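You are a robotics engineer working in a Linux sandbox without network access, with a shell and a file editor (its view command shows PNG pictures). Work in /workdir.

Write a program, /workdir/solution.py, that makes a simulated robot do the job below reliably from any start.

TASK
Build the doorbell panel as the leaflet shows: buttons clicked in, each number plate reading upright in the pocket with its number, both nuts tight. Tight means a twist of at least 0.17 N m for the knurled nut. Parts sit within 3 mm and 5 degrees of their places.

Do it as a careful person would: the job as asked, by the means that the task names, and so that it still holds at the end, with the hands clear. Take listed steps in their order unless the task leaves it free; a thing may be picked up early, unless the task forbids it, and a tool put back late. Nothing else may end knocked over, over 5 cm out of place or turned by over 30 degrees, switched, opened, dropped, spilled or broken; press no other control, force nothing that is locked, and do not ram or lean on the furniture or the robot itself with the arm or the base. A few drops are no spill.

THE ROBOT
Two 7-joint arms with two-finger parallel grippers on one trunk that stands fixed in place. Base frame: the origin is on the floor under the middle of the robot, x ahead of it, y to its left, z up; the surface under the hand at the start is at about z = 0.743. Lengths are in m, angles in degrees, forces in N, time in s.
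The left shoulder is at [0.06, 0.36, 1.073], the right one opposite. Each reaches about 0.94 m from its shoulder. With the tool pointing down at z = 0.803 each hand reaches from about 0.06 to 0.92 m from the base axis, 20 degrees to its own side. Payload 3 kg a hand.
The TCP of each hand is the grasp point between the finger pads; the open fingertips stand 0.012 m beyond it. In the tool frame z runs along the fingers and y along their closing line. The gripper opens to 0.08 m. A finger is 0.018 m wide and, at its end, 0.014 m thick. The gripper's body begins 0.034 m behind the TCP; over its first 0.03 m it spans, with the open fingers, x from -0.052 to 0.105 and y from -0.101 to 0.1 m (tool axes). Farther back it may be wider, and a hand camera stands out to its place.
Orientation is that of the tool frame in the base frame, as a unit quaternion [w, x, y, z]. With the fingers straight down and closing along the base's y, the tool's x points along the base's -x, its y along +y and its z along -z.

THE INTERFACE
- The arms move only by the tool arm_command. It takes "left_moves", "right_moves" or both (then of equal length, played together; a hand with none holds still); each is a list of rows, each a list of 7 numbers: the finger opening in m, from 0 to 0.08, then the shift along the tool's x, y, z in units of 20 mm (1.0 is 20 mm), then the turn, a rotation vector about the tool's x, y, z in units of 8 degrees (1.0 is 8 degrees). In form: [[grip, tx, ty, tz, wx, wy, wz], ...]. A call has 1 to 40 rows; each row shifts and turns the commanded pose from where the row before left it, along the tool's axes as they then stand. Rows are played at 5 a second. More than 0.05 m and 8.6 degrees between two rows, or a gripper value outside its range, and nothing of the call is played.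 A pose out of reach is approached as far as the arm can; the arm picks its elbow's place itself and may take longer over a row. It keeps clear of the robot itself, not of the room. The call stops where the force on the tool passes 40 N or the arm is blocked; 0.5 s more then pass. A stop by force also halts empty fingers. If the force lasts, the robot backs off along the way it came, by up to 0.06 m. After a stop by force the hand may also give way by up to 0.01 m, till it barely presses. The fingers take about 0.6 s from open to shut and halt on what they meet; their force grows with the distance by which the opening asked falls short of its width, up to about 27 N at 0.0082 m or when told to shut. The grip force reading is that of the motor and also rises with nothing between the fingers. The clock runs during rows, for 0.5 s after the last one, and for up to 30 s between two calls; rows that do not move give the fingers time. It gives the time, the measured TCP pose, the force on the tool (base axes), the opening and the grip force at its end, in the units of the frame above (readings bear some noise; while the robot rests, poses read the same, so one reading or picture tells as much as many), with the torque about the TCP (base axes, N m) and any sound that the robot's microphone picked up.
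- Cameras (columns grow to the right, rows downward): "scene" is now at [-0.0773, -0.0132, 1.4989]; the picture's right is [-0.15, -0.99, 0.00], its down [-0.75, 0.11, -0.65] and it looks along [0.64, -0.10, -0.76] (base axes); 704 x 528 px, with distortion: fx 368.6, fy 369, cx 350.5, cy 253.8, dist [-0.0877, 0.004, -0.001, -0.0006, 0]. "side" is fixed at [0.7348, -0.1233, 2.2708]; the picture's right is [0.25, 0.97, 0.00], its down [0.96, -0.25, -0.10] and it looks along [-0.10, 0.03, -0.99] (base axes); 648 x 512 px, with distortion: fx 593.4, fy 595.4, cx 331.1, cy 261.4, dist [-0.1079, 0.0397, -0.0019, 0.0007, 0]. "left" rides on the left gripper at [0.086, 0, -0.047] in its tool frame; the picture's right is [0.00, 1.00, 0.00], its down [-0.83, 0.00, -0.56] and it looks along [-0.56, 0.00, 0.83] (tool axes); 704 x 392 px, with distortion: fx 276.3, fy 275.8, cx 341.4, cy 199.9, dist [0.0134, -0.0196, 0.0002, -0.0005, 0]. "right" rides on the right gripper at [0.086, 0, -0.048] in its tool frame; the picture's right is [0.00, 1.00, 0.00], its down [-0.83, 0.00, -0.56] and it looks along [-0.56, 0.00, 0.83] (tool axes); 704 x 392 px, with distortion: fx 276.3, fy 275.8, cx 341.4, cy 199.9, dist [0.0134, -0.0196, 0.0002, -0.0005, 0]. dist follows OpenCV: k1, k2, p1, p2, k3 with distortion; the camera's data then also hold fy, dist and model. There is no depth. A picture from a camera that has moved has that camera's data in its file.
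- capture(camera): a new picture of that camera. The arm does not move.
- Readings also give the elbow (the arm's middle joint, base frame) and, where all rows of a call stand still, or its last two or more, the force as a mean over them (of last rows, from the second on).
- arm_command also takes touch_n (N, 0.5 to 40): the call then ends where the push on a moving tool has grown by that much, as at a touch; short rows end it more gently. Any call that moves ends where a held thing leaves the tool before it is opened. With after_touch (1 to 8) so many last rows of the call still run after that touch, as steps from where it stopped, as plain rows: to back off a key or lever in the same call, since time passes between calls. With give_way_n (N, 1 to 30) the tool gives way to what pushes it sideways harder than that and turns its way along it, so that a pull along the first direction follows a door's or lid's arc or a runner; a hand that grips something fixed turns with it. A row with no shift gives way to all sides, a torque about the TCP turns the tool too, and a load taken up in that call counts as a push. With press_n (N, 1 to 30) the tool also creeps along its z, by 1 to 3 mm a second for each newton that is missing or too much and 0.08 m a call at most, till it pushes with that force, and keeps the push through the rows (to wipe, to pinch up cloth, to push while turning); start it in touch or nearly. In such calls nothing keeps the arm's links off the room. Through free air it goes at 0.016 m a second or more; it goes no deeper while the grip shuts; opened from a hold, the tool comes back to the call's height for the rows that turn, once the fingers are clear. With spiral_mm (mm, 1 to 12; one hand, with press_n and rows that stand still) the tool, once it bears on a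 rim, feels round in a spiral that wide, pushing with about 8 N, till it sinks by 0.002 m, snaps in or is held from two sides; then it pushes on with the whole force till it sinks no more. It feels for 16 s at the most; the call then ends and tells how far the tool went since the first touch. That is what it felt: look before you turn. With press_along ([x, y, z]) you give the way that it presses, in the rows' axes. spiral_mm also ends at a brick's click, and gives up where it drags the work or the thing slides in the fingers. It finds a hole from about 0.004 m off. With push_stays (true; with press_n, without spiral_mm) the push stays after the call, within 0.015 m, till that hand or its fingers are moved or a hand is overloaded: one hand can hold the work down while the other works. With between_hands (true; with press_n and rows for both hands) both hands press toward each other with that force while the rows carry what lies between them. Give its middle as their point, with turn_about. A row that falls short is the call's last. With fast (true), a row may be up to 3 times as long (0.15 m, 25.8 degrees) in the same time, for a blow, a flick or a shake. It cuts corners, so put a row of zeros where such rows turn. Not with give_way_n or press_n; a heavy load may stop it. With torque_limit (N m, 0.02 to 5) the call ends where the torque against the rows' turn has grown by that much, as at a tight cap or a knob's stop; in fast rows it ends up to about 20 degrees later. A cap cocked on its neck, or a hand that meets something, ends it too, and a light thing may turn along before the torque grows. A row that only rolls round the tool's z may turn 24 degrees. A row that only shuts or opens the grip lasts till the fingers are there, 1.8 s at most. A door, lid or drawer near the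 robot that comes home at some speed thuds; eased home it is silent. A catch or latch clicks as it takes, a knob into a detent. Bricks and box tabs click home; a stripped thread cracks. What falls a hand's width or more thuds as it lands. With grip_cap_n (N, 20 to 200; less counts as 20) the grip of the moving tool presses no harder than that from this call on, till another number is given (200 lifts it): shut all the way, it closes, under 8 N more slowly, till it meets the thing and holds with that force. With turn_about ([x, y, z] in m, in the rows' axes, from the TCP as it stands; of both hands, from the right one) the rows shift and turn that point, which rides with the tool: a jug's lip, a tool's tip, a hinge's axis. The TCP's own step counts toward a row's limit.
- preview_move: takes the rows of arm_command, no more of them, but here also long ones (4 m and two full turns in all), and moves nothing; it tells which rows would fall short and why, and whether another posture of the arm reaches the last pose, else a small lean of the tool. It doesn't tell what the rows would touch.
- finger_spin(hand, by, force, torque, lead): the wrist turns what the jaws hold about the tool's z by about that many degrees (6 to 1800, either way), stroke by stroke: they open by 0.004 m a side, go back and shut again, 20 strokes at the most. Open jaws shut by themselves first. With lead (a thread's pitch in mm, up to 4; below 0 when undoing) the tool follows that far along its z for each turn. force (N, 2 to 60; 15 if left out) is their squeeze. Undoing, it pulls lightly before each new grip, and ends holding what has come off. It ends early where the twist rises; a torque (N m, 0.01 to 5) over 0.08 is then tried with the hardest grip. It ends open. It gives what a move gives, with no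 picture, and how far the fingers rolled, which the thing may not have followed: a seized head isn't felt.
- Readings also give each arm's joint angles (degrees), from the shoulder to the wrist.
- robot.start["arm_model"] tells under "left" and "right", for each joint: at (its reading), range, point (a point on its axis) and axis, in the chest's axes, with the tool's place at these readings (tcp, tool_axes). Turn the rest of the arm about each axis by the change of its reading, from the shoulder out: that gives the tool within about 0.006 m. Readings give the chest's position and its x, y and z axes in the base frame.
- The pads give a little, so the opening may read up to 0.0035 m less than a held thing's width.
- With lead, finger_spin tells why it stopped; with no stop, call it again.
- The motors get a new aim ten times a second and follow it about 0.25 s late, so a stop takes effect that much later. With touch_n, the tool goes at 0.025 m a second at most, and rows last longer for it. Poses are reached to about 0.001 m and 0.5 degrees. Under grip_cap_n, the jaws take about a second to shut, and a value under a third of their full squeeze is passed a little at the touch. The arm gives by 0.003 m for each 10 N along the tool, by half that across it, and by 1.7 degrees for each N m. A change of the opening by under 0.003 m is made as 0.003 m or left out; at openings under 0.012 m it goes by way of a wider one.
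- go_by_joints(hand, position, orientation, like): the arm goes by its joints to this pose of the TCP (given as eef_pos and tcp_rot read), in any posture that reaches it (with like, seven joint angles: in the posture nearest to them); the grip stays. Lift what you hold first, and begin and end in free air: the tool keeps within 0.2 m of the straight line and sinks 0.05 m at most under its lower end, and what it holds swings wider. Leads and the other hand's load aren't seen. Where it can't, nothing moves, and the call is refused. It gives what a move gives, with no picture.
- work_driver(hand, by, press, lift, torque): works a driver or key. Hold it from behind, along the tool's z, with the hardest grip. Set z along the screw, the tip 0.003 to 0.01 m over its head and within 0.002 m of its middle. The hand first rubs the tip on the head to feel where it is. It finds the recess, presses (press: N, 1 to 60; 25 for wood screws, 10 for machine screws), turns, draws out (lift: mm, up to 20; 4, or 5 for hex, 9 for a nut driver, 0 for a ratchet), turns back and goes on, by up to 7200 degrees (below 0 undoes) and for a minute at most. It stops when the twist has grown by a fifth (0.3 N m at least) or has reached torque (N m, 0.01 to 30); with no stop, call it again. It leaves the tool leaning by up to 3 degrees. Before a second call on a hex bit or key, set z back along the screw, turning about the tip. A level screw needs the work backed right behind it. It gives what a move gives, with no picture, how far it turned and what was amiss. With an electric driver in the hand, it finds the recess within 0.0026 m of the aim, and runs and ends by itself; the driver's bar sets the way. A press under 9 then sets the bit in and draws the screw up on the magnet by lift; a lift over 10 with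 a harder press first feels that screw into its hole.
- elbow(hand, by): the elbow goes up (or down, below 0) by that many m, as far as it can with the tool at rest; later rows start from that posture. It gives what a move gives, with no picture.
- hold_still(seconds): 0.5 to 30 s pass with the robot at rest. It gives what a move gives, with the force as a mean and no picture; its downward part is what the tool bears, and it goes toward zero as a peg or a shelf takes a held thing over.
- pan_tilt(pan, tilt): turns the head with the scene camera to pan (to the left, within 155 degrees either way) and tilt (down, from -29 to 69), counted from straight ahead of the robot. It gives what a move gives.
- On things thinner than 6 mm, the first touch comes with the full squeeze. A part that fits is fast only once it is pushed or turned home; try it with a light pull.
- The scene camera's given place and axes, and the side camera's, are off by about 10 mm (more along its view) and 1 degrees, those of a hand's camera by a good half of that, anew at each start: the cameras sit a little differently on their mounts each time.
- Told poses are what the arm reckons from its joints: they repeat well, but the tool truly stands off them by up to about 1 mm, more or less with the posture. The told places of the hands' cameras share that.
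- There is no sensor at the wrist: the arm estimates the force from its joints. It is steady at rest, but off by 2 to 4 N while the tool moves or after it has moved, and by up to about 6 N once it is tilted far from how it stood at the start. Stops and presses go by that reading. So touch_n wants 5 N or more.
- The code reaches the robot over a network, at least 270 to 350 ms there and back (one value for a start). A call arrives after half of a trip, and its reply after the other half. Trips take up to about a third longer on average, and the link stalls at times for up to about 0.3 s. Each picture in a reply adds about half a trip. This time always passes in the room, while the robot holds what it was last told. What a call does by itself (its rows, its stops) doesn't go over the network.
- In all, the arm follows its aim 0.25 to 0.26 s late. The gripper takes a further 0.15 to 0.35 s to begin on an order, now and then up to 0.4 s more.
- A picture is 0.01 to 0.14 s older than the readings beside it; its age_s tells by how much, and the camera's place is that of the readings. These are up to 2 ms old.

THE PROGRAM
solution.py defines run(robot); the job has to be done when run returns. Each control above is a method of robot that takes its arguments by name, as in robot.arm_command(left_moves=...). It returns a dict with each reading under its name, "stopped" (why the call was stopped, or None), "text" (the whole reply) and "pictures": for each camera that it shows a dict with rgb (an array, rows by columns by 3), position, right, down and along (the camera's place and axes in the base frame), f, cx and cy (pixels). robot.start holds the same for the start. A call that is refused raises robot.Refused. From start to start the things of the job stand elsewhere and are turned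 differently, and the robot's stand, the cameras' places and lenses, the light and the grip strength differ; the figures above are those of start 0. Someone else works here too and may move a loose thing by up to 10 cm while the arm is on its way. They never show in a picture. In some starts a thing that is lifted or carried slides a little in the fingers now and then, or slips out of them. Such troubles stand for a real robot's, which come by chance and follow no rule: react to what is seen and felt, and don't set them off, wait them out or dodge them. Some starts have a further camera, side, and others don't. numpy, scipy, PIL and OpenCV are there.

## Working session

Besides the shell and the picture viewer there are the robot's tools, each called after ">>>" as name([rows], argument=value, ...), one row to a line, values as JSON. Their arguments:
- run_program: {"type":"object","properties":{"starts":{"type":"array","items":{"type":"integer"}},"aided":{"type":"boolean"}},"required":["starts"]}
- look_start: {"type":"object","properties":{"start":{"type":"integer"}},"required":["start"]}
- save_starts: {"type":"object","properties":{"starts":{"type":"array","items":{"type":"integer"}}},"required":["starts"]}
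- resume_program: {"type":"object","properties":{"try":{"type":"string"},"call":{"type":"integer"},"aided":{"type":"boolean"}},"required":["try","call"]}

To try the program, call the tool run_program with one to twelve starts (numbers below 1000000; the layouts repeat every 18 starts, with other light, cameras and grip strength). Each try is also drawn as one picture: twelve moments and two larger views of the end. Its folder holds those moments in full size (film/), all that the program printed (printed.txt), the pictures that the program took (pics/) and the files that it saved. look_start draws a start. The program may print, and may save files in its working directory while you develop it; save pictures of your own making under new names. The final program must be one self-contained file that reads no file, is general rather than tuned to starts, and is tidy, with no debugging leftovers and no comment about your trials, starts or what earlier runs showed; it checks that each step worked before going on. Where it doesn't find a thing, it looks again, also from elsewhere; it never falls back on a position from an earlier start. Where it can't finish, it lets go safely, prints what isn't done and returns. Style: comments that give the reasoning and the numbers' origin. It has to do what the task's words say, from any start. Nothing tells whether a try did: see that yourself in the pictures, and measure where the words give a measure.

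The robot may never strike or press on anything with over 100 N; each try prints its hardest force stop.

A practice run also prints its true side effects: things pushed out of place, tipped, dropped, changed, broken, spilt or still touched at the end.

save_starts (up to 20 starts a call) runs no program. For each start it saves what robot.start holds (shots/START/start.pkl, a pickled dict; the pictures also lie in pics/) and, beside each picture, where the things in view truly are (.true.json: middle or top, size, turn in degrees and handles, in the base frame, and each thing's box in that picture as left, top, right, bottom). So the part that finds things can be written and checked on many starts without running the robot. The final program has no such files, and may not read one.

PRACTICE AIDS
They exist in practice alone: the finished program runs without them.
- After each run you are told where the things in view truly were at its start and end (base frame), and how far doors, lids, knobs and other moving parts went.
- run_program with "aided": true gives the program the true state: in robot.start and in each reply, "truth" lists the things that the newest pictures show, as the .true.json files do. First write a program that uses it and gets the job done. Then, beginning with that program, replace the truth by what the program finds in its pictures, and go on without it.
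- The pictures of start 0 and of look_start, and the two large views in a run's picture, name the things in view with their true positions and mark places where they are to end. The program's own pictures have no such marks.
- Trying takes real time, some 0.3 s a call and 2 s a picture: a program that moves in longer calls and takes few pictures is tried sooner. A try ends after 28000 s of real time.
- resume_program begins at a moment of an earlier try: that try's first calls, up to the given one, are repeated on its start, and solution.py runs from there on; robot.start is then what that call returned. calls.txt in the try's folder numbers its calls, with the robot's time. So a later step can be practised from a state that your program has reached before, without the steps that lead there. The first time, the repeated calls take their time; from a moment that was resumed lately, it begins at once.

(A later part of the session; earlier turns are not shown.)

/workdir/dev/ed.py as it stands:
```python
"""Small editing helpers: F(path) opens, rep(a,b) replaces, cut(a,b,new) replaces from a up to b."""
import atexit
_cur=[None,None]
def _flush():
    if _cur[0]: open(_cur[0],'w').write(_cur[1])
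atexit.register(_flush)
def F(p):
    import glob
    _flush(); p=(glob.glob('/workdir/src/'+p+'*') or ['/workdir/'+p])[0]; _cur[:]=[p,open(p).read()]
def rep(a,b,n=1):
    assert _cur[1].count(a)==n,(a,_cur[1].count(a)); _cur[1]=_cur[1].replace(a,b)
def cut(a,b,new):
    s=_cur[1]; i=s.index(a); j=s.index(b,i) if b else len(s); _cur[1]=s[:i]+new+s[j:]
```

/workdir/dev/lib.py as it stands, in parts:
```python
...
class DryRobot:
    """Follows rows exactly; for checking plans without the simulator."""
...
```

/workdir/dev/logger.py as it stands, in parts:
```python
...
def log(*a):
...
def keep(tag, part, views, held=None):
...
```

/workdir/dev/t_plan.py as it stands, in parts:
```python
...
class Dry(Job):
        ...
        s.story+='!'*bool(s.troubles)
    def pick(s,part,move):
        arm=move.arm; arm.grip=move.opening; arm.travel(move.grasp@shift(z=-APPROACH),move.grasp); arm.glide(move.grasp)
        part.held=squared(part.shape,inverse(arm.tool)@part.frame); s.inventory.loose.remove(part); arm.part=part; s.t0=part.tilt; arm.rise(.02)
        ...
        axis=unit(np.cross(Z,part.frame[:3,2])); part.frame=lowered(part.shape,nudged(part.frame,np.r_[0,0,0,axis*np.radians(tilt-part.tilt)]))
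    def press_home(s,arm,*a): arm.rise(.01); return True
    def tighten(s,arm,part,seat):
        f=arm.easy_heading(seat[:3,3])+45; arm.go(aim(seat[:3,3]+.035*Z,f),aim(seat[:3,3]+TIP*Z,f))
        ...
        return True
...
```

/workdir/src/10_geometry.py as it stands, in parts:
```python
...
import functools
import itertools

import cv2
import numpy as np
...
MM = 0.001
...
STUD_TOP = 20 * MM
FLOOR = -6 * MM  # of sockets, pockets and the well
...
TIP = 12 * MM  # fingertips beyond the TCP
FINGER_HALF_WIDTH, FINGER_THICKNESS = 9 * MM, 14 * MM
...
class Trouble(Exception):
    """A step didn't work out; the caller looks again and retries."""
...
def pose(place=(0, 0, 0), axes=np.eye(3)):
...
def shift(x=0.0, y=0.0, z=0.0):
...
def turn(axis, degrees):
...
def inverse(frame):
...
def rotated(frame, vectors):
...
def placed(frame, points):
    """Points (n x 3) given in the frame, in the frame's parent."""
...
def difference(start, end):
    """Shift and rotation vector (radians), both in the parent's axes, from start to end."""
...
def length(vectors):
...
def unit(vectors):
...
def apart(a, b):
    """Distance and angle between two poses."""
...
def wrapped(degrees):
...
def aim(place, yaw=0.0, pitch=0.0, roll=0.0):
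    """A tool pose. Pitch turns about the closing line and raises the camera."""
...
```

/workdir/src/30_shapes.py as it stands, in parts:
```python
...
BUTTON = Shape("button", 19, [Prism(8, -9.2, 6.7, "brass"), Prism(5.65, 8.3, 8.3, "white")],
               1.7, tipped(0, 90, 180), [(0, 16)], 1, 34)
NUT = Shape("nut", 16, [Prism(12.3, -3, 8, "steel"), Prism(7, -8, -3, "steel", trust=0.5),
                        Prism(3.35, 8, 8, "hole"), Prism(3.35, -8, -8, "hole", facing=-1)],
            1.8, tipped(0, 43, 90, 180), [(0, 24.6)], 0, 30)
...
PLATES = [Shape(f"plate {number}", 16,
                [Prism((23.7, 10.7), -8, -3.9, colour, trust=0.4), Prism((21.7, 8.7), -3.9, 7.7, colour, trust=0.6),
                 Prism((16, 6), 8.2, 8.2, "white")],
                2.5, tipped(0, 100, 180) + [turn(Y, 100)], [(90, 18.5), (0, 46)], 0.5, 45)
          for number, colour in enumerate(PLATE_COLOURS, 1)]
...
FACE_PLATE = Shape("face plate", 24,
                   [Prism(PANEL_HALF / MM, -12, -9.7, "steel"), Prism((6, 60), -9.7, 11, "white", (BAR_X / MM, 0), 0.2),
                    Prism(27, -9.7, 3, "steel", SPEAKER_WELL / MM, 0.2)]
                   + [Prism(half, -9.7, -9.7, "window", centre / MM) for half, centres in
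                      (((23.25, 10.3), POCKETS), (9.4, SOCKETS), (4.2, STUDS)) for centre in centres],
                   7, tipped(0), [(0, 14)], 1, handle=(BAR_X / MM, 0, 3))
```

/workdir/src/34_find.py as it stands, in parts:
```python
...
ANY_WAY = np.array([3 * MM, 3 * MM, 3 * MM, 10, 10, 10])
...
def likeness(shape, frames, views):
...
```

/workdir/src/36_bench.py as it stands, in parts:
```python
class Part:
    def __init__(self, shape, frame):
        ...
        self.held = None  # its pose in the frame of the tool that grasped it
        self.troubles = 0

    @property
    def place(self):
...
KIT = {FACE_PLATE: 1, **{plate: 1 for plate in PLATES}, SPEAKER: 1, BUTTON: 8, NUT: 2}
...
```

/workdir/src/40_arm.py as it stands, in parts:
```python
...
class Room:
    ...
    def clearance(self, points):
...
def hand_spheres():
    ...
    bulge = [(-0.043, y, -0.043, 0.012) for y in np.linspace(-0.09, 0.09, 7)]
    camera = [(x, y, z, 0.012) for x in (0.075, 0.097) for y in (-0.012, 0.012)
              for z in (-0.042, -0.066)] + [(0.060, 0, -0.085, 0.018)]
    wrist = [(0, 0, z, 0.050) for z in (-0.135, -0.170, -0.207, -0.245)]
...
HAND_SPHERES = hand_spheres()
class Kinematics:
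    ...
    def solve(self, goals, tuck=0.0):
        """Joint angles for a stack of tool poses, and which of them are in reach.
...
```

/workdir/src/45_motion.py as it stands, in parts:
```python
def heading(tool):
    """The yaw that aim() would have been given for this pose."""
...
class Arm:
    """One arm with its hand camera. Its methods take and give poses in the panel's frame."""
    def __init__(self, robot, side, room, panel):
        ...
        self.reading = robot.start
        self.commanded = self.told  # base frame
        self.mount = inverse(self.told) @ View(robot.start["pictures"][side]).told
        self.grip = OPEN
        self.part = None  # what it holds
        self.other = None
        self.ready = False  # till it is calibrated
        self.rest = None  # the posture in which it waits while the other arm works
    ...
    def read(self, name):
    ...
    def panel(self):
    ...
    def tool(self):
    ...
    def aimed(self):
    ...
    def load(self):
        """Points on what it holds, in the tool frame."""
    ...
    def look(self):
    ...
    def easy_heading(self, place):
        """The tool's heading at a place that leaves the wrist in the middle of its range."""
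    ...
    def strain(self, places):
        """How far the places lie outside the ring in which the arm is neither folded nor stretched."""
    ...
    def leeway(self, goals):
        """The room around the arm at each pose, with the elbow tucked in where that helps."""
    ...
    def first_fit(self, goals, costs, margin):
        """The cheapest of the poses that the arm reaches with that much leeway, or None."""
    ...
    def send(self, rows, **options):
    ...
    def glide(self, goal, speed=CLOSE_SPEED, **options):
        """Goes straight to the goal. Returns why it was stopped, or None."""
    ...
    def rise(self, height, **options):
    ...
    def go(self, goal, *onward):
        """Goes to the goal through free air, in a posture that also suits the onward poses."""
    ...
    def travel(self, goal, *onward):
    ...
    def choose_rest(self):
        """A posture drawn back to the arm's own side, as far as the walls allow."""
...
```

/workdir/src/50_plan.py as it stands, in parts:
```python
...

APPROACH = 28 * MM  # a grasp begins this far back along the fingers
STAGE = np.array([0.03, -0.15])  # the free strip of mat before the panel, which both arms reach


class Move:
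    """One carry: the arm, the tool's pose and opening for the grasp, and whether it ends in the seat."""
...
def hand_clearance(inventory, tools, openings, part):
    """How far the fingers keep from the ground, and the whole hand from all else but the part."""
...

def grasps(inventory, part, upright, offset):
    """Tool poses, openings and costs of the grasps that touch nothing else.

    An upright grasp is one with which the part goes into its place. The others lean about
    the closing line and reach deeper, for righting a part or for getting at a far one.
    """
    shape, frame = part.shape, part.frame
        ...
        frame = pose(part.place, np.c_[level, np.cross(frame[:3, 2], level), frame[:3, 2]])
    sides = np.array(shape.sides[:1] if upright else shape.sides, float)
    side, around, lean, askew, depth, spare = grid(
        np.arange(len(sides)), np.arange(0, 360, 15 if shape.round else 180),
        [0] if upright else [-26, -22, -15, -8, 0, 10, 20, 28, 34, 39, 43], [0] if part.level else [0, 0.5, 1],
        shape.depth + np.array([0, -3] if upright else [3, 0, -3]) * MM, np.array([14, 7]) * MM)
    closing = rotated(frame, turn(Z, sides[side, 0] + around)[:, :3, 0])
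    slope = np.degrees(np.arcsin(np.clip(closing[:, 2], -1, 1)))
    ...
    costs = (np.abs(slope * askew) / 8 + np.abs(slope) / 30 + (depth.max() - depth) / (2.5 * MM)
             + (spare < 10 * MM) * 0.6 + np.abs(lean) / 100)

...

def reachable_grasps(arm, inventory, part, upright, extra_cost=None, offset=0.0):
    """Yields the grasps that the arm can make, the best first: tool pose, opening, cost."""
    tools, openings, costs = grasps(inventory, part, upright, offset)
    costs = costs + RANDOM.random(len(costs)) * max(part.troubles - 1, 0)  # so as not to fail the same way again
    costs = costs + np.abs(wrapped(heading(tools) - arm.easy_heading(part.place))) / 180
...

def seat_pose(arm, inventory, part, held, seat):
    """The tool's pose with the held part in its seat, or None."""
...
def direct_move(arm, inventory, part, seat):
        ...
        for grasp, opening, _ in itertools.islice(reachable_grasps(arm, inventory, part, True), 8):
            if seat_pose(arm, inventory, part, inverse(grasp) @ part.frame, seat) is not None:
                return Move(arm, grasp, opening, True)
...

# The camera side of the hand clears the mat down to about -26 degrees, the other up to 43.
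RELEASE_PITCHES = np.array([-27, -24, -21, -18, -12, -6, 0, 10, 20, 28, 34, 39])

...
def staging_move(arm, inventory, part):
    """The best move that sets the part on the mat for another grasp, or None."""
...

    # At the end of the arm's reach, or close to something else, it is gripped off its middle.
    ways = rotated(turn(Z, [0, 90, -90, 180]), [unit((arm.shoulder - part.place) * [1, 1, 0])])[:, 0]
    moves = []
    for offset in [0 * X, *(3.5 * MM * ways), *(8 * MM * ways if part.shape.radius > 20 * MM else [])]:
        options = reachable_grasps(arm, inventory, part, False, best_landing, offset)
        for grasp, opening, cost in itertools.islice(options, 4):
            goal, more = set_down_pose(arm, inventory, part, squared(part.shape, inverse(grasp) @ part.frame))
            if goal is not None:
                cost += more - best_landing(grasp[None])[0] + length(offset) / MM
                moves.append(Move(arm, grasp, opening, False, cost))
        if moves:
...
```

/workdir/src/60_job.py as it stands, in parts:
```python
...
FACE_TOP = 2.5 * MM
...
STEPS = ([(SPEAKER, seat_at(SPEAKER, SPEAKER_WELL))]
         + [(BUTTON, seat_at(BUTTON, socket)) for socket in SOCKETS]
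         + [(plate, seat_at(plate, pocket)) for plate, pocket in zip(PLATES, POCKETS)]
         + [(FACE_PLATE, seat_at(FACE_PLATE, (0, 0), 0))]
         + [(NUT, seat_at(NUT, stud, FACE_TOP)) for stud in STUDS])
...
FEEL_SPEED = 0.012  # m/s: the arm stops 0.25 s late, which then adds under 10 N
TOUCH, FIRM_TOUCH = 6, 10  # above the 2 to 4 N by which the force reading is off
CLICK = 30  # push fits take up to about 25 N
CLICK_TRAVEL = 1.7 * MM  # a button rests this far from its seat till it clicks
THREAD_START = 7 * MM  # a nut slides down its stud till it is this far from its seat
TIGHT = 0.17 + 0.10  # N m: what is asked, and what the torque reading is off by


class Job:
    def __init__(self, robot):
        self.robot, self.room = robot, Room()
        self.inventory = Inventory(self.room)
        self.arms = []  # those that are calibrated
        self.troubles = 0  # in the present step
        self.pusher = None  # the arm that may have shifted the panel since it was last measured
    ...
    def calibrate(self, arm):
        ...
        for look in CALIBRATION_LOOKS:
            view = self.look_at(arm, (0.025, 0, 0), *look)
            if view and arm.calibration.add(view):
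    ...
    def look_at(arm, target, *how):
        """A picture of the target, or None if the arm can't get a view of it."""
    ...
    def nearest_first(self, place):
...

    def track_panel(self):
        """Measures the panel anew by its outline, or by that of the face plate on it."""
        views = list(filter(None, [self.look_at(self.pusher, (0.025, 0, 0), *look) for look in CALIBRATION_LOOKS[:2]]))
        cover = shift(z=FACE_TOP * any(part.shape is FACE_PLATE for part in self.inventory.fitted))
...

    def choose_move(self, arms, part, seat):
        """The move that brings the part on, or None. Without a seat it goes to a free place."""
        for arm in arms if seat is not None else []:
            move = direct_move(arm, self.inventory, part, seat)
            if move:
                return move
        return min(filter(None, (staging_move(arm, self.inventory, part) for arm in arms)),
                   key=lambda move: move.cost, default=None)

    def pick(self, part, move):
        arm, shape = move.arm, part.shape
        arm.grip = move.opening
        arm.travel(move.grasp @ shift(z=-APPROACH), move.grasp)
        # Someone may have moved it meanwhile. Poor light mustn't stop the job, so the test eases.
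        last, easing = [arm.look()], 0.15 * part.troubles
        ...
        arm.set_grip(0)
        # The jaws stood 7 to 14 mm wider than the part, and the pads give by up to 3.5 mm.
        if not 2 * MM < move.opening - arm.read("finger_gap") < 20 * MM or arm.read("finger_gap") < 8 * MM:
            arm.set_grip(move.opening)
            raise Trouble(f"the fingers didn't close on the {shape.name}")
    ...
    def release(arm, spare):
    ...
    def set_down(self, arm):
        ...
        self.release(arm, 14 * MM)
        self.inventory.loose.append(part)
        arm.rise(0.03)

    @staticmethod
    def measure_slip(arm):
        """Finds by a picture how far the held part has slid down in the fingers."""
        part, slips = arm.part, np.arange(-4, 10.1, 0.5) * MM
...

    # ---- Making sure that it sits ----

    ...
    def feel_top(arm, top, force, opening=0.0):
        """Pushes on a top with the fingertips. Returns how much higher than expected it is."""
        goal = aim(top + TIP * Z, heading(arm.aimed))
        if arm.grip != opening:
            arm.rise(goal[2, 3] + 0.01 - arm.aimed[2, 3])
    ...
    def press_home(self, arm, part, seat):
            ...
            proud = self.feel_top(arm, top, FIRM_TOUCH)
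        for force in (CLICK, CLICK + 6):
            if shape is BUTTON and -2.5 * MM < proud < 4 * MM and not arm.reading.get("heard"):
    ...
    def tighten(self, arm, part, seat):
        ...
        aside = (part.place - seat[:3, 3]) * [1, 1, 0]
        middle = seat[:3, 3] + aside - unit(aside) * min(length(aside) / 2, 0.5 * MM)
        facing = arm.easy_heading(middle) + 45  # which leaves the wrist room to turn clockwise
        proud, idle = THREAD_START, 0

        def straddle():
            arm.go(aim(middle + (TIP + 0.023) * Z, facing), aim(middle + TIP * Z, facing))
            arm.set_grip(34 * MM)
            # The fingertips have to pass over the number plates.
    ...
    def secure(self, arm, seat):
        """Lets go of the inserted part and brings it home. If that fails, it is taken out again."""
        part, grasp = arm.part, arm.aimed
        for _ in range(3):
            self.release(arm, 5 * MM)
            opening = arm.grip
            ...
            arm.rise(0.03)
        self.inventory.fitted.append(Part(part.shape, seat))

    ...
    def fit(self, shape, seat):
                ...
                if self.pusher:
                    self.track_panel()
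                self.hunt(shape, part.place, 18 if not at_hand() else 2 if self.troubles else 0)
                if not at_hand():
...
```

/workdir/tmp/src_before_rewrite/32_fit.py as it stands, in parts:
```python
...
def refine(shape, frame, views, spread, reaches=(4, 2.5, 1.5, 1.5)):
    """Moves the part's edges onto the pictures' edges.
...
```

```bash
cd /workdir && cat > tmp/a.py <<'E'
exec(open('/workdir/dev/lib.py').read())
LAY,PANELS=pickle.load(open('/workdir/tmp/layouts.pkl','rb')); SH={s.name:s for s in KIT}
n=9; r=DryRobot(n); job=Job(r); L=LAY[9]
arms=[Arm(r,s,job.room,PANELS[n]) for s in ('left','right')]; arms[0].other,arms[1].other=arms[1],arms[0]
[a.choose_rest() for a in arms]; job.room.leaflet=L['leaflet']
inv=job.inventory; part=[Part(SH[a],f) for a,f in L['parts'] if a=='plate 8'][0]; inv.loose=[part]; inv.fitted=[Part(s,f) for s,f in STEPS[:16]]
arm=arms[1]
for yaw,leans in ((19,(-22,-24,-26,-28)),(199,(20,22,24,26,28,30))):
  for lean in leans:
    for off in (0,4,8):
        depth=-2.5*MM
        t=aim(part.place+off*MM*unit((arm.shoulder-part.place)*[1,1,0]),yaw)@turn(Y,lean)@shift(np.clip(lean/7,-4,4)*MM,0,depth-TIP)
        q,ok=arm.kinematics.solve(arm.panel@t[None]); c=placed(t,HAND_SPHERES[:,:3]); b=inv.clearance(c,part)-HAND_SPHERES[:,3]; i=np.argmin(b)
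        print(yaw,lean,off,ok,q.round()[0],'body %.1f'%(b[i]*1000),HAND_SPHERES[i,:3],(c[i]*1000).round())
E
python3 tmp/a.py; ls runs/023_start0/film runs/023_start0/pics | head -30
```

```text
19 -22 0 [False] [24. 75.  0. 49.  1. 34. -2.] body 7.4 [ 0.02   0.09  -0.046] [118.  50.  28.]
19 -22 4 [False] [24. 87.  0. 27.  1. 44. -2.] body 8.1 [ 0.02   0.09  -0.046] [119.  46.  28.]
19 -22 8 [False] [24. 86.  0. 28.  1. 44. -2.] body 9.0 [ 0.02   0.09  -0.046] [120.  42.  28.]
19 -24 0 [False] [24. 78.  0. 45.  1. 34. -2.] body 6.6 [ 0.02   0.09  -0.046] [118.  48.  27.]
19 -24 4 [False] [24. 84.  0. 33.  1. 39. -2.] body 7.3 [ 0.02   0.09  -0.046] [120.  44.  27.]
19 -24 8 [False] [24. 85.  0. 32.  1. 39. -2.] body 8.6 [ 0.02   0.09  -0.046] [121.  41.  27.]
19 -26 0 [False] [24. 87.  0. 28.  1. 39. -2.] body 5.8 [ 0.02   0.09  -0.046] [119.  47.  25.]
19 -26 4 [False] [24. 91.  0. 22.  1. 41. -2.] body 6.0 [ 0.097 -0.012 -0.042] [238.  12. -12.]
19 -26 8 [False] [24. 86.  0. 30.  1. 38. -2.] body 6.0 [ 0.097 -0.012 -0.042] [240.   9. -12.]
19 -28 0 [False] [24. 91.  0. 22.  1. 39. -2.] body 2.3 [ 0.097 -0.012 -0.042] [237.  16. -16.]
19 -28 4 [False] [24. 87.  0. 30.  1. 35. -2.] body 2.3 [ 0.097 -0.012 -0.042] [238.  12. -16.]
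19 -28 8 [ True] [24. 82.  0. 39.  1. 31. -2.] body 2.3 [ 0.097 -0.012 -0.042] [240.   9. -16.]
199 20 0 [False] [  24.   87.    0.   25.    1.   47. -182.] body 6.4 [-0.043 -0.09  -0.043] [124.  31.  18.]
199 20 4 [False] [  24.   95.    0.   11.    1.   54. -182.] body 6.4 [-0.043 -0.09  -0.043] [125.  28.  18.]
199 20 8 [False] [  24.   96.    0.   10.    1.   54. -182.] body 6.4 [-0.043 -0.09  -0.043] [127.  24.  18.]
199 22 0 [False] [  24.   75.    0.   49.    1.   34. -182.] body 4.5 [-0.043 -0.09  -0.043] [125.  30.  17.]
199 22 4 [False] [  24.   87.    0.   27.    1.   44. -182.] body 4.5 [-0.043 -0.09  -0.043] [126.  27.  17.]
199 22 8 [False] [  24.   87.    0.   28.    1.   44. -182.] body 4.5 [-0.043 -0.09  -0.043] [127.  23.  17.]
199 24 0 [False] [  24.   78.    0.   44.    1.   34. -182.] body 2.6 [-0.043 -0.09  -0.043] [125.  29.  15.]
199 24 4 [False] [  24.   82.    0.   36.    1.   38. -182.] body 2.6 [-0.043 -0.09  -0.043] [126.  26.  15.]
199 24 8 [False] [  24.   85.    0.   32.    1.   39. -182.] body 2.6 [-0.043 -0.09  -0.043] [127.  22.  15.]
199 26 0 [False] [  24.   87.    0.   28.    1.   39. -182.] body 0.6 [-0.043 -0.09  -0.043] [125.  29.  13.]
199 26 4 [False] [  24.   91.    0.   22.    1.   41. -182.] body 0.6 [-0.043 -0.09  -0.043] [126.  25.  13.]
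199 26 8 [False] [  24.   86.    0.   30.    1.   38. -182.] body 0.6 [-0.043 -0.09  -0.043] [128.  21.  13.]
199 28 0 [False] [  24.   91.    0.   22.    1.   39. -182.] body -1.4 [-0.043 -0.09  -0.043] [125.  28.  11.]
199 28 4 [False] [  24.   87.    0.   30.    1.   35. -182.] body -1.4 [-0.043 -0.09  -0.043] [127.  24.  11.]
199 28 8 [ True] [  24.   82.    0.   39.    1.   31. -182.] body -1.4 [-0.043 -0.09  -0.043] [128.  20.  11.]
199 30 0 [False] [  24.   88.    0.   29.    1.   33. -182.] body -3.6 [-0.043 -0.09  -0.043] [126.  27.   8.]
199 30 4 [ True] [  24.   83.    0.   39.    2.   29. -183.] body -3.6 [-0.043 -0.09  -0.043] [127.  23.   8.]
199 30 8 [ True] [  24.   80.    0.   44.    2.   26. -183.] body -3.6 [-0.043 -0.09  -0.043] [128.  19.   8.]
runs/023_start0/film:
00_0s.png
01_47s.png
02_89s.png
03_152s.png
04_242s.png
05_383s.png
06_528s.png
07_729s.png
08_901s.png
09_1113s.png
10_1355s.png
11_1681s.png

runs/023_start0/pics:
000_left.json
000_left.png
000_right.json
000_right.png
000_scene.json
000_scene.png
000_side.json
000_side.png
006_right.json
006_right.png
008_right.json
008_right.png
011_right.json
011_right.png
013_right.json
```

```bash
cd /workdir && cat > tmp/e.py <<'E'
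exec(open('/workdir/dev/ed.py').read())
F('50')
rep('''def grasps(inventory, part, upright, offset):
    """Tool poses, openings and costs of the grasps that touch nothing else.

    An upright grasp is one with which the part goes into its place. The others lean about
    the closing line and reach deeper, for righting a part or for getting at a far one.
    """''','''def grasps(inventory, part, final, leans, offset=0.0, twist=0.0):
    """Tool poses, openings and costs of the grasps that touch nothing else.

    A final grasp is one with which the part goes into its place; the others may reach deeper.
    A lean about the closing line serves for righting a part, and lengthens the arm's reach.
    """''')
rep('shape.sides[:1] if upright else','shape.sides[:1] if final else')
rep('''        [0] if upright else [-26, -22, -15, -8, 0, 10, 20, 28, 34, 39, 43], [0] if part.level else [0, 0.5, 1],
        shape.depth + np.array([0, -3] if upright else [3, 0, -3]) * MM, np.array([14, 7]) * MM)
    closing = rotated(frame, turn(Z, sides[side, 0] + around)[:, :3, 0])''','''        leans, [0] if part.level else [0, 0.5, 1],
        shape.depth + np.array([0, -3] if final else [3, 0, -3]) * MM, (np.array([14, 7]) + 0.4 * abs(twist)) * MM)
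    closing = rotated(frame, turn(Z, sides[side, 0] + around + twist)[:, :3, 0])''')
rep('(spare < 10 * MM) * 0.6','(spare < spare.max()) * 0.6')
rep('''def reachable_grasps(arm, inventory, part, upright, extra_cost=None, offset=0.0):
    """Yields the grasps that the arm can make, the best first: tool pose, opening, cost."""
    tools, openings, costs = grasps(inventory, part, upright, offset)
''','''def reachable(arm, part, tools, openings, costs, extra_cost=None):
    """Yields those of the grasps that the arm can make, the best first: tool pose, opening, cost."""
''')
cut('def seat_pose','# The camera side of the hand','''def seat_pose(arm, inventory, part, held, seat, gap):
    """The tool's pose with the part in its seat and the fingers that far apart, or None."""
    tools = seat @ turn(Z, np.arange(0, 360, 15) if part.shape.round else [0]) @ inverse(held)
    ground, others = hand_clearance(inventory, tools, gap + RELEASE, part)
    costs = np.maximum(5 * MM - others, 0) / MM + np.abs(wrapped(heading(tools) - arm.easy_heading(seat[:3, 3]))) / 90
    clear = (ground > 0.3 * MM) & (others > 0)
    return arm.first_fit(tools[clear], costs[clear], 3 * MM)


def direct_move(arm, inventory, part, seat, leans):
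    """A move that takes the part straight to its seat, or None."""
    if part.tilt < 3:
        for grasp, opening, _ in itertools.islice(reachable(arm, part, *grasps(inventory, part, True, leans)), 16):
            held, width = inverse(grasp) @ part.frame, part.shape.sides[0][1] * MM
            if seat_pose(arm, inventory, part, held, seat, width) is not None:
                return Move(arm, grasp, opening, True)
    return None


''')
rep('''APPROACH = 28 * MM  # a grasp begins this far back along the fingers
''','''APPROACH = 28 * MM  # a grasp begins this far back along the fingers
RELEASE = 5 * MM  # the jaws open this much between the fitted parts; 3 mm is the least that they do
''')
rep('''RELEASE_PITCHES = np.array(''','''GRASP_LEANS = [-26, -22, -15, -8, 0, 10, 20, 28, 34, 39, 43]
RELEASE_PITCHES = np.array(''')
cut("    # At the end of the arm's reach, or close","        for grasp, opening, cost in itertools.islice(options, 4)",'''    # At the end of the arm's reach, or close to something else, it is gripped off its middle or askew.
    ways = rotated(turn(Z, [0, 90, -90, 180]), [unit((arm.shoulder - part.place) * [1, 1, 0])])[:, 0]
    offsets = [0 * X, *(3.5 * MM * ways), *(8 * MM * ways if part.shape.radius > 20 * MM else [])]
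    twists = [10, -10, 20, -20] if part.shape in PLATES else []
    moves = []
    for offset, twist in [*itertools.product(offsets, [0]), *itertools.product(offsets[:2], twists)]:
        options = reachable(arm, part, *grasps(inventory, part, False, GRASP_LEANS, offset, twist), best_landing)
''')
rep('length(offset) / MM\n','length(offset) / MM + abs(twist) / 2\n')

F('45')
rep('''        self.other = None
''','''        self.sounds = []  # what was heard while it moved
        self.other = None
''')
rep('''        self.commanded = self.told
        if self.part:''','''        self.commanded = self.told
        self.sounds += re.findall("snap|pop", str(self.reading.get("heard")))
        if self.part:''')
F('10')
rep('import itertools\n','import itertools\nimport re\n')

F('60')
rep('''CLICK = 30  # push fits take up to about 25 N
''','''CLICK_FORCES = 15, 24, 32  # push fits take 5 to about 25 N
''')
rep('''TIGHT = 0.17 + 0.10  # N m: what is asked, and what the torque reading is off by
''','''TIGHT = 0.17 + 0.10  # N m: what is asked, and what the torque reading is off by


def jiggle():
    """Rows that go twice round the 1.2 mm of play on the studs, with some yaw, and end where they began."""
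    phase = np.linspace(0, 4 * np.pi, 17)
    way = np.c_[np.cos(phase), np.sin(phase), np.zeros((17, 3)), np.sin(1.5 * phase)] * np.sin(phase / 4)[:, None]
    return np.diff(way * np.repeat([1.8 / 20, 0.7 / 8], 3), axis=0)
''')
cut('    def choose_move','    def pick','''    def choose_move(self, arms, part, seat):
        """The move that brings the part on, or None. Without a seat it goes to a free place."""
        # The hand leans at the seat only where setting the part down for another grasp hasn't helped.
        all_leans = [[0], [-12, 12], [-22, 22]] if part.carries > (part.shape is NUT) * 2 else [[0]]
        for leans, arm in itertools.product(all_leans, arms if seat is not None else []):
            # With the elbow nearly straight, a spinning hand wanders off the nut.
            if part.shape is not NUT or arm.strain(seat[:3, 3]) < 0.055 or arm is self.nearest_first(seat[:3, 3])[0]:
                move = direct_move(arm, self.inventory, part, seat, leans)
                if move:
                    return move
        return min(filter(None, (staging_move(arm, self.inventory, part) for arm in arms)),
                   key=lambda move: move.cost, default=None)

''')
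rep('''        # The jaws stood 7 to 14 mm wider than the part, and the pads give by up to 3.5 mm.
        if not 2 * MM < move.opening - arm.read("finger_gap") < 20 * MM or arm.read("finger_gap") < 8 * MM:
''','''        # The pads give by up to 3.5 mm.
        if min(abs(arm.read("finger_gap") / MM + 1 - width) for _, width in shape.sides) > 5:
''')
rep('''        self.inventory.loose.append(part)
        arm.rise(0.03)
''','''        self.inventory.loose.append(part)
        part.carries += 1
        arm.rise(0.03)
''')
cut('''        """Finds by a picture how far the held''','''    # ---- Making sure''','''        """Finds by a picture how far the held part has slid down or tilted in the fingers."""
        part, slips, views = arm.part, np.arange(-4, 10.1, 0.5) * MM, [arm.look()]
        slip = slips[np.argmax(likeness(part.shape, shift(z=-slips) @ part.frame, views))]
        frame = shift(z=-slip) @ part.frame
        if part.shape is FACE_PLATE:
            frame = refine(FACE_PLATE, frame, views, ANY_WAY, (8, 6, 4, 2.5, 1.5))
        log('SLIP', slip * 1000, difference(part.frame, frame) * [1000, 1000, 1000, 57, 57, 57]); keep('hover', part, views, part.held) #dev
        distance, angle = apart(part.frame, frame)
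        if distance > 1.6 * MM or angle > 0.5:
            part.held = inverse(arm.tool) @ frame

    def insert(self, arm, seat):
        """Lowers the held part into its seat, feeling for the opening if it meets the rim."""
        part, shape = arm.part, arm.part.shape
        goal = seat_pose(arm, self.inventory, part, part.held, seat, arm.read("finger_gap") - MM)
        if goal is None:
            raise Trouble(f"the seat of the {shape.name} is out of reach")
        seat = goal @ part.held
        # Heights over the seat: of the first contact, and of where its own weight takes the part.
        entry = {FACE_PLATE: STUD_TOP, NUT: STUD_TOP - FACE_TOP}.get(shape, -FLOOR)
        stop = {BUTTON: CLICK_TRAVEL, NUT: THREAD_START}.get(shape, 0)

        def tool_at(height):
            return shift(z=height) @ seat @ inverse(part.held)

        def above(height):
            return part.place[2] - seat[2, 3] > height

        def lower(force):
            arm.glide(tool_at(entry + 0.01))
            arm.glide(tool_at(stop - 3 * MM), FEEL_SPEED, touch_n=force)
            log('inserted', shape.name, 'short %.1f' % ((part.place[2] - seat[2, 3] - stop) * 1000), difference(goal, arm.tool)[:2] * 1000) #dev

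        arm.travel(tool_at(entry + 0.025), goal)
        if shape is FACE_PLATE:
            self.measure_slip(arm)
        lower(FIRM_TOUCH if shape is FACE_PLATE else TOUCH)
        if above(stop + 2.5 * MM):
            arm.glide(tool_at(entry + 0.012))
            self.measure_slip(arm)
            lower(FIRM_TOUCH)
        for width in (1.5, 3.5, 1.5, 3.5):
            if above(stop + 2.5 * MM):
                self.pusher, down = arm, (-arm.tool[2, :3]).tolist()
                if above(entry - 4 * MM):
                    arm.send(np.zeros((3, 6)), press_n=FIRM_TOUCH, press_along=down, spiral_mm=width)
                else:  # on the studs, but caught on a number plate that sits to one side of its pocket
                    arm.send(jiggle(), press_n=TOUCH + 2, press_along=down)
                    width = 0 #dev
                log('spiral', width, 'short %.1f' % ((part.place[2] - seat[2, 3] - stop) * 1000), difference(goal, arm.tool)[:2] * 1000) #dev
        if above(stop + 2.5 * MM):
            keep('stuck', part, [arm.look()], part.held) #dev
            raise Trouble(f"the {shape.name} doesn't go into its place")

''')
rep('''        goal = aim(top + TIP * Z, heading(arm.aimed))
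''','''        goal = pose(top, arm.aimed[:3, :3]) @ shift(z=-TIP)
        goal = shift(z=FINGER_HALF_WIDTH * abs(goal[2, 0])) @ goal  # leaning fingers touch with an edge
''')
cut('        for force in (CLICK, CLICK + 6):','    def tighten','''        for force in CLICK_FORCES:
            if shape is BUTTON and -2.5 * MM < proud < 4 * MM and arm.sounds[-1:] != ["snap"]:
                proud = self.feel_top(arm, top, force)
        if shape is BUTTON:
            return arm.sounds[-1:] == ["snap"] or -2.5 * MM < proud < MM
        return -2.5 * MM < proud < 2 * MM

    def press_buttons_again(self):
        """A pop tells that a button has been pulled out of its click, but not which one."""
        for part in self.inventory.fitted:
            arm = self.nearest_first(part.place)[0]
            poke = inverse(aim((TIP + BUTTON.height / 2) * Z))
            goal = seat_pose(arm, self.inventory, part, poke, part.frame, 0) if part.shape is BUTTON else None
            if goal is not None:
                arm.grip, arm.sounds = 0.0, []
                arm.travel(shift(z=0.015) @ goal, goal)
                if not self.press_home(arm, part, part.frame):
                    print("Not done: a button may have come loose again.")
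                arm.rise(0.02)

''')
rep('''        middle = seat[:3, 3] + aside - unit(aside) * min(length(aside) / 2, 0.5 * MM)
''','''        middle = seat[:3, 3] + aside - unit(aside) * min(length(aside) / 2, 0.5 * MM)
        stud = inverse(self.inventory.panel) @ seat
''')
rep('''            arm.go(aim(middle + (TIP + 0.023) * Z, facing), aim(middle + TIP * Z, facing))
            # The fingers stay''','''            if length(arm.tool[:2, 3] - middle[:2]) > 2.5 * MM:  # it may have dragged the panel along
                self.track_panel(arm)
                middle = (self.inventory.panel @ stud)[:3, 3]
            arm.go(aim(middle + (TIP + 0.023) * Z, facing), aim(middle + TIP * Z, facing))
            # The fingers stay''')
rep('''    def track_panel(self):''','''    def track_panel(self, arm):''')
rep('self.look_at(self.pusher, (0.025','self.look_at(arm, (0.025')
rep('''                    self.track_panel()
''','''                    self.track_panel(self.pusher)
                if any("pop" in arm.sounds for arm in self.arms):
                    self.press_buttons_again()
                for arm in self.arms:
                    arm.sounds = []
''')
rep('''        part, grasp = arm.part, arm.aimed
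''','''        part, grasp, on_panel = arm.part, arm.aimed, inverse(self.inventory.panel) @ seat
''')
rep('''self.inventory.fitted.append(Part(part.shape, seat))''','''self.inventory.fitted.append(Part(part.shape, self.inventory.panel @ on_panel))''')
F('36')
rep('''        self.troubles = 0
''','''        self.troubles = self.carries = 0
''')
E
python3 tmp/e.py && python3 dev/build.py && (timeout 550 python3 dev/t_plan.py 9 15 & timeout 550 python3 dev/t_plan.py 16 13; wait)
```

```text
2207 lines
9 [[-0.26, -0.65], [0.46, -0.73]] 2 r[speaker 0/0>6]lllllllllr[plate 1 0/8>4]lr[plate 2 0/15>3]l[plate 2 0/0>0]!l[plate 2 0/0>0]!l[plate 2 0/0>0]!l[plate 2 0/0>0]!l[plate 2 0/0>0]!l[plate 2 0/0>0]!l[plate 2 0/0>0]!l[plate 2 0/0>0]!l FAILED the seat of the plate 2 is out of reach cpu 24 sim 506 postures 1
16 [[-0.31, -0.59], [0.4, -0.65]] 2 lll[button 90/0>90]r[button 90/39>24]lll[button 6/4>4]llll[button 90/0>90]r[button 90/39>24]llr[plate 1 20/5>1]lr[plate 2 0/0>0]!l[plate 2 0/0>0]!l[plate 2 0/0>0]!l[plate 2 0/0>0]!l[plate 2 0/0>0]!l[plate 2 0/0>0]!l[plate 2 0/0>0]!l[plate 2 0/0>0]!l FAILED the seat of the plate 2 is out of reach cpu 36 sim 605 postures 3
15 [[-0.27, -0.68], [0.45, -0.68]] 2 r[speaker 0/0>6]lllllllllr[plate 1 0/0>6]ll[plate 2 0/0>0]!l[plate 2 0/0>0]!l[plate 2 0/0>0]!l[plate 2 0/0>0]!l[plate 2 0/0>0]!l[plate 2 0/0>0]!l[plate 2 0/0>0]!l[plate 2 0/0>0]!l FAILED the seat of the plate 2 is out of reach cpu 23 sim 491 postures 0
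13 [[-0.36, -0.95], [0.17, -0.46]] 2 r[speaker 0/20>0]rrrrrrrrr[button 90/0>90]r[button 90/39>27]rr[plate 1 39/10>11]rr[plate 2 0/0>0]!r[plate 2 0/0>0]!r[plate 2 0/0>0]!r[plate 2 0/0>0]!r[plate 2 0/0>0]!r[plate 2 0/0>0]!r[plate 2 0/0>0]!r[plate 2 0/0>0]!r FAILED the seat of the plate 2 is out of reach cpu 24 sim 526 postures 7
```

```bash
cd /workdir && cat > tmp/e.py <<'E'
exec(open('/workdir/dev/ed.py').read())
F('50')
rep('''def seat_pose(arm, inventory, part, held, seat, gap):
    """The tool's pose with the part in its seat and the fingers that far apart, or None."""
''','''def seat_pose(arm, inventory, part, held, seat, shut=False):
    """The tool's pose with the part in its seat, or None. The fingers are around the part, or shut on top of it."""
''')
rep('gap + RELEASE, part)','0 if shut else part.shape.sides[0][1] * MM + RELEASE - MM, part)')
rep('''            held, width = inverse(grasp) @ part.frame, part.shape.sides[0][1] * MM
            if seat_pose(arm, inventory, part, held, seat, width) is not None:''','''            if seat_pose(arm, inventory, part, inverse(grasp) @ part.frame, seat) is not None:''')
F('60')
rep(', seat, arm.read("finger_gap") - MM)',', seat)')
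rep('part.frame, 0) if part','part.frame, True) if part')
rep('if part.carries > (part.shape is NUT) * 2 else','if part.carries else')
rep('self.release(arm, 5 * MM)','self.release(arm, RELEASE)',3)
E
python3 tmp/e.py && python3 dev/build.py && (timeout 550 python3 dev/t_plan.py 9 15 45 & timeout 550 python3 dev/t_plan.py 16 13 33; wait)
```

```text
2206 lines
9 [[-0.26, -0.65], [0.46, -0.73]] 2 r[speaker 0/0>6]lllllllllr[plate 1 0/8>4]lr[plate 2 0/15>3]lllr[plate 5 0/0>6]lr[plate 6 0/22>2]lr!!!!!!!! FAILED there is no way to grasp the plate 8 cpu 77 sim 652 postures 3Traceback (most recent call last):
  File "/workdir/dev/t_plan.py", line 31, in <module>
    for shape,seat in STEPS: job.fit(shape,seat)
                             ~~~~~~~^^^^^^^^^^^^
  File "/workdir/src/60_job.py", line 438, in fit
    if self.bring(part, self.inventory.panel @ seat):
       ~~~~~~~~~~^^^^^^^^^^^^^^^^^^^^^^^^^^^^^^^^^^^
  File "/workdir/src/60_job.py", line 412, in bring
    self.insert(arm, seat)
    ~~~~~~~~~~~^^^^^^^^^^^
  File "/workdir/src/60_job.py", line 269, in insert
    self.measure_slip(arm)
    ~~~~~~~~~~~~~~~~~^^^^^
  File "/workdir/src/60_job.py", line 236, in measure_slip
    slip = slips[np.argmax(likeness(part.shape, shift(z=-slips) @ part.frame, views))]
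                           ~~~~~~~~^^^^^^^^^^^^^^^^^^^^^^^^^^^^^^^^^^^^^^^^^^^^^^^^^
  File "/workdir/src/34_find.py", line 65, in likeness
    return 0.6 * colour_match(shape, frames, views)[0] + edge_match(shape, frames, views)
                 ~~~~~~~~~~~~^^^^^^^^^^^^^^^^^^^^^^
  File "/workdir/src/34_find.py", line 29, in colour_match
    labels = view.labels(placed(frames, shape.skin))
             ^^^^^^^^^^^
AttributeError: 'str' object has no attribute 'labels'
Traceback (most recent call last):
  File "/workdir/dev/t_plan.py", line 31, in <module>
    for shape,seat in STEPS: job.fit(shape,seat)
                             ~~~~~~~^^^^^^^^^^^^
  File "/workdir/src/60_job.py", line 438, in fit
    if self.bring(part, self.inventory.panel @ seat):
       ~~~~~~~~~~^^^^^^^^^^^^^^^^^^^^^^^^^^^^^^^^^^^
  File "/workdir/src/60_job.py", line 412, in bring
    self.insert(arm, seat)
    ~~~~~~~~~~~^^^^^^^^^^^
  File "/workdir/src/60_job.py", line 269, in insert
    self.measure_slip(arm)
    ~~~~~~~~~~~~~~~~~^^^^^
  File "/workdir/src/60_job.py", line 236, in measure_slip
    slip = slips[np.argmax(likeness(part.shape, shift(z=-slips) @ part.frame, views))]
                           ~~~~~~~~^^^^^^^^^^^^^^^^^^^^^^^^^^^^^^^^^^^^^^^^^^^^^^^^^
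  File "/workdir/src/34_find.py", line 65, in likeness
    return 0.6 * colour_match(shape, frames, views)[0] + edge_match(shape, frames, views)
                 ~~~~~~~~~~~~^^^^^^^^^^^^^^^^^^^^^^
  File "/workdir/src/34_find.py", line 29, in colour_match
    labels = view.labels(placed(frames, shape.skin))
             ^^^^^^^^^^^
AttributeError: 'str' object has no attribute 'labels'
```

```bash
cd /workdir && sed -i 's/^    def press_home(s,arm,\*a)/    def measure_slip(s,arm): pass\n&/' dev/t_plan.py && cat > tmp/a.py <<'E'
exec(open('/workdir/dev/lib.py').read())
LAY,PANELS=pickle.load(open('/workdir/tmp/layouts.pkl','rb')); SH={s.name:s for s in KIT}
n=9; r=DryRobot(n); job=Job(r); L=LAY[9]
arms=[Arm(r,s,job.room,PANELS[n]) for s in ('left','right')]; arms[0].other,arms[1].other=arms[1],arms[0]
[a.choose_rest() for a in arms]; job.room.leaflet=L['leaflet']
inv=job.inventory; part=[Part(SH[a],f) for a,f in L['parts'] if a=='plate 8'][0]; inv.loose=[part]; inv.fitted=[Part(s,f) for s,f in STEPS[:16]]
arm=arms[1]; print(arm.kinematics.limits, part.tilt)
for tw in (10,20):
    tools,op,c=grasps(inv,part,False,GRASP_LEANS,0,tw); print(len(tools))
for yaw,leans in ((209,(28,34,39)),(219,(28,34,39,43))):
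  for lean in leans:
    for off in (0,3.5):
        depth=-2.5*MM
        t=aim(part.place+off*MM*unit((arm.shoulder-part.place)*[1,1,0]),yaw)@turn(Y,lean)@shift(np.clip(lean/7,-4,4)*MM,0,depth-TIP)
        q,ok=arm.kinematics.solve(arm.panel@t[None]); c=placed(t,HAND_SPHERES[:,:3]); b=inv.clearance(c,part)-HAND_SPHERES[:,3]; i=np.argmin(b)
        print(yaw,lean,off,ok,q.round()[0],'body %.1f'%(b[i]*1000),HAND_SPHERES[i,:3],(c[i]*1000).round(),arm.leeway(t[None]))
E
python3 tmp/a.py
```

```text
[[-160.  160.]
 [ -95.   95.]
 [-160.  160.]
 [  30.  170.]
 [-160.  160.]
 [ -29.  175.]
 [-205.  115.]] 0.00013181612586574893
88
134
209 28 0 [False] [  23.   84.    0.   35.   10.   34. -199.] body -1.3 [-0.043 -0.09  -0.043] [142.  18.  11.] [-1.]
209 28 3.5 [False] [  23.   89.    0.   27.    9.   38. -198.] body -1.1 [-0.043 -0.09  -0.043] [143.  14.  11.] [-1.]
209 34 0 [False] [  24.   83.    0.   40.   16.   25. -204.] body -6.9 [-0.043 -0.09  -0.043] [143.  15.   4.] [-1.]
209 34 3.5 [False] [  24.   81.    0.   44.   17.   23. -205.] body -6.2 [-0.043 -0.09  -0.043] [144.  12.   4.] [-1.]
209 39 0 [False] [  24.   81.    0.   46.   25.   16. -212.] body -7.9 [-0.043 -0.09  -0.043] [144.  13.  -2.] [-1.]
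209 39 3.5 [False] [  25.   79.    0.   49.   26.   15. -214.] body -6.8 [-0.043 -0.09  -0.043] [145.  10.  -2.] [-1.]
219 28 0 [False] [  23.   84.    0.   35.   17.   37. -214.] body 10.0 [ 0.     0.    -0.135] [233.  63. 112.] [-1.]
219 28 3.5 [False] [  23.   83.    0.   36.   17.   36. -214.] body 10.0 [ 0.     0.    -0.135] [234.  60. 112.] [-1.]
219 34 0 [False] [  23.   86.    0.   33.   24.   32. -220.] body 7.9 [-0.02  -0.09  -0.046] [150.  22.  19.] [-1.]
219 34 3.5 [False] [  23.   83.    0.   39.   26.   29. -222.] body 8.4 [-0.02  -0.09  -0.046] [151.  18.  19.] [-1.]
219 39 0 [False] [ 24.  82.   0.  42.  36.  23. 130.] body 5.5 [-0.02  -0.09  -0.046] [152.  19.  15.] [-1.]
219 39 3.5 [False] [ 24.  80.   0.  45.  37.  22. 128.] body 6.2 [-0.02  -0.09  -0.046] [153.  16.  15.] [-1.]
219 43 0 [False] [ 24.  81.   0.  44.  46.  20. 120.] body 4.1 [-0.02  -0.09  -0.046] [154.  17.  11.] [-1.]
219 43 3.5 [False] [ 24.  80.   0.  47.  48.  19. 118.] body 4.9 [-0.02  -0.09  -0.046] [155.  14.  11.] [-1.]
```

```bash
cd /workdir && cat > tmp/e.py <<'E'
exec(open('/workdir/dev/ed.py').read())
F('50')
rep('offset=0.0, twist=0.0):','offset=0.0):')
rep('(np.array([14, 7]) + 0.4 * abs(twist)) * MM)','np.array([14, 7]) * MM)')
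rep(' + around + twist)',' + around)')
rep('GRASP_LEANS = [-26, -22,','GRASP_LEANS = [-28, -25, -21,')
rep('down to about -26 degrees','down to about -28 degrees')
cut("    # At the end of the arm's reach, or close","        for grasp, opening, cost in itertools.islice(options, 4)",'''    # At the end of the arm's reach, or close to something else, it is gripped off its middle.
    ways = rotated(turn(Z, [0, 90, -90, 180]), [unit((arm.shoulder - part.place) * [1, 1, 0])])[:, 0]
    moves = []
    for offset in [0 * X, *(3.5 * MM * ways), *(7.5 * MM * ways if part.shape.radius > 20 * MM else [])]:
        options = reachable(arm, part, *grasps(inventory, part, False, GRASP_LEANS, offset), best_landing)
''')
rep(' + abs(twist) / 2\n','\n')
F('40')
rep('''for x in (0.075, 0.097) for y in (-0.012, 0.012)
              for z in (-0.042, -0.066)]''','''for x in (0.075, 0.095) for y in (-0.014, 0.014)
              for z in (-0.043, -0.066)]''')
E
python3 tmp/e.py && python3 dev/build.py && (timeout 550 python3 dev/t_plan.py 9 15 45 27 & timeout 550 python3 dev/t_plan.py 16 33 63 81 99999; wait)
```

```text
2204 lines
16 [[-0.31, -0.59], [0.4, -0.65]] 2 lll[button 90/0>90]r[button 90/39>24]lll[button 6/4>4]llll[button 90/0>90]r[button 90/39>24]llr[plate 1 20/5>1]lrrrrrr[plate 7 21/14>4]lrlr[nut 0/0>6]l<0.06><0.06>r[nut 90/39>24]l<0.06><0.06> cpu 44 sim 790 postures 6
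9 [[-0.26, -0.65], [0.46, -0.73]] 2 r[speaker 0/0>6]lllllllllr[plate 1 0/8>4]lr[plate 2 0/15>3]lllr[plate 5 0/0>6]lr[plate 6 0/25>2]lrr[plate 8 0/28>1]lll<0.06><0.06>r[nut 20/21>5]l<0.06><0.06> cpu 47 sim 735 postures 4
15 [[-0.27, -0.68], [0.45, -0.68]] 2 r[speaker 0/0>6]lllllllllr[plate 1 0/0>6]llrrr[plate 5 0/10>0]lr[plate 6 0/8>4]lrr[plate 8 0/0>0]llr[nut 0/0>0]l<0.06><0.06>r<0.06><0.06> cpu 46 sim 711 postures 7
33 [[-0.27, -0.67], [0.45, -0.68]] 2 r[speaker 0/0>6]llllllll[button 0/8>2]llr[plate 1 0/0>6]llrrr[plate 5 0/10>0]lr[plate 6 0/8>4]lrr[plate 8 0/0>0]llr[nut 0/0>0]l<0.06><0.06>r<0.06><0.06> cpu 52 sim 726 postures 5
45 [[-0.26, -0.65], [0.46, -0.73]] 2 r[speaker 0/0>6]lllllllllr[plate 1 0/8>4]lr[plate 2 0/15>3]lllr[plate 5 0/0>6]lr[plate 6 0/25>2]lrr[plate 8 0/28>1]lll<0.06><0.06>r[nut 20/21>5]l<0.06><0.06> cpu 46 sim 740 postures 6
63 [[-0.26, -0.65], [0.46, -0.73]] 2 r[speaker 0/0>6]lllllllllr[plate 1 0/8>4]lr[plate 2 0/15>3]lllr[plate 5 0/0>6]lr[plate 6 0/21>3]lrr[plate 8 0/28>1]lll<0.06><0.06>r[nut 20/21>5]l<0.06><0.06> cpu 44 sim 755 postures 12
27 [[-0.26, -0.65], [0.46, -0.73]] 2 r[speaker 0/0>6]lllllllllr[plate 1 0/8>4]lr[plate 2 0/15>3]lllr[plate 5 0/0>6]lr[plate 6 0/25>2]lrr[plate 8 0/28>4]lll<0.06><0.06>r[nut 20/21>5]l<0.06><0.06> cpu 44 sim 739 postures 7
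81 [[-0.26, -0.65], [0.46, -0.73]] 2 r[speaker 0/0>6]lllllllllr[plate 1 0/8>4]lr[plate 2 0/15>3]lllr[plate 5 0/0>6]lr[plate 6 0/25>2]lrr[plate 8 0/28>1]lll<0.06><0.06>r[nut 20/21>5]l<0.06><0.06> cpu 45 sim 741 postures 7
99999 [[-0.26, -0.65], [0.46, -0.73]] 2 r[speaker 0/0>6]lllllllllr[plate 1 0/8>4]lr[plate 2 0/15>3]lllr[plate 5 0/0>6]lr[plate 6 0/25>2]lrr[plate 8 0/28>1]lll<0.06><0.06>r[nut 20/21>5]l<0.06><0.06> cpu 45 sim 739 postures 6
```

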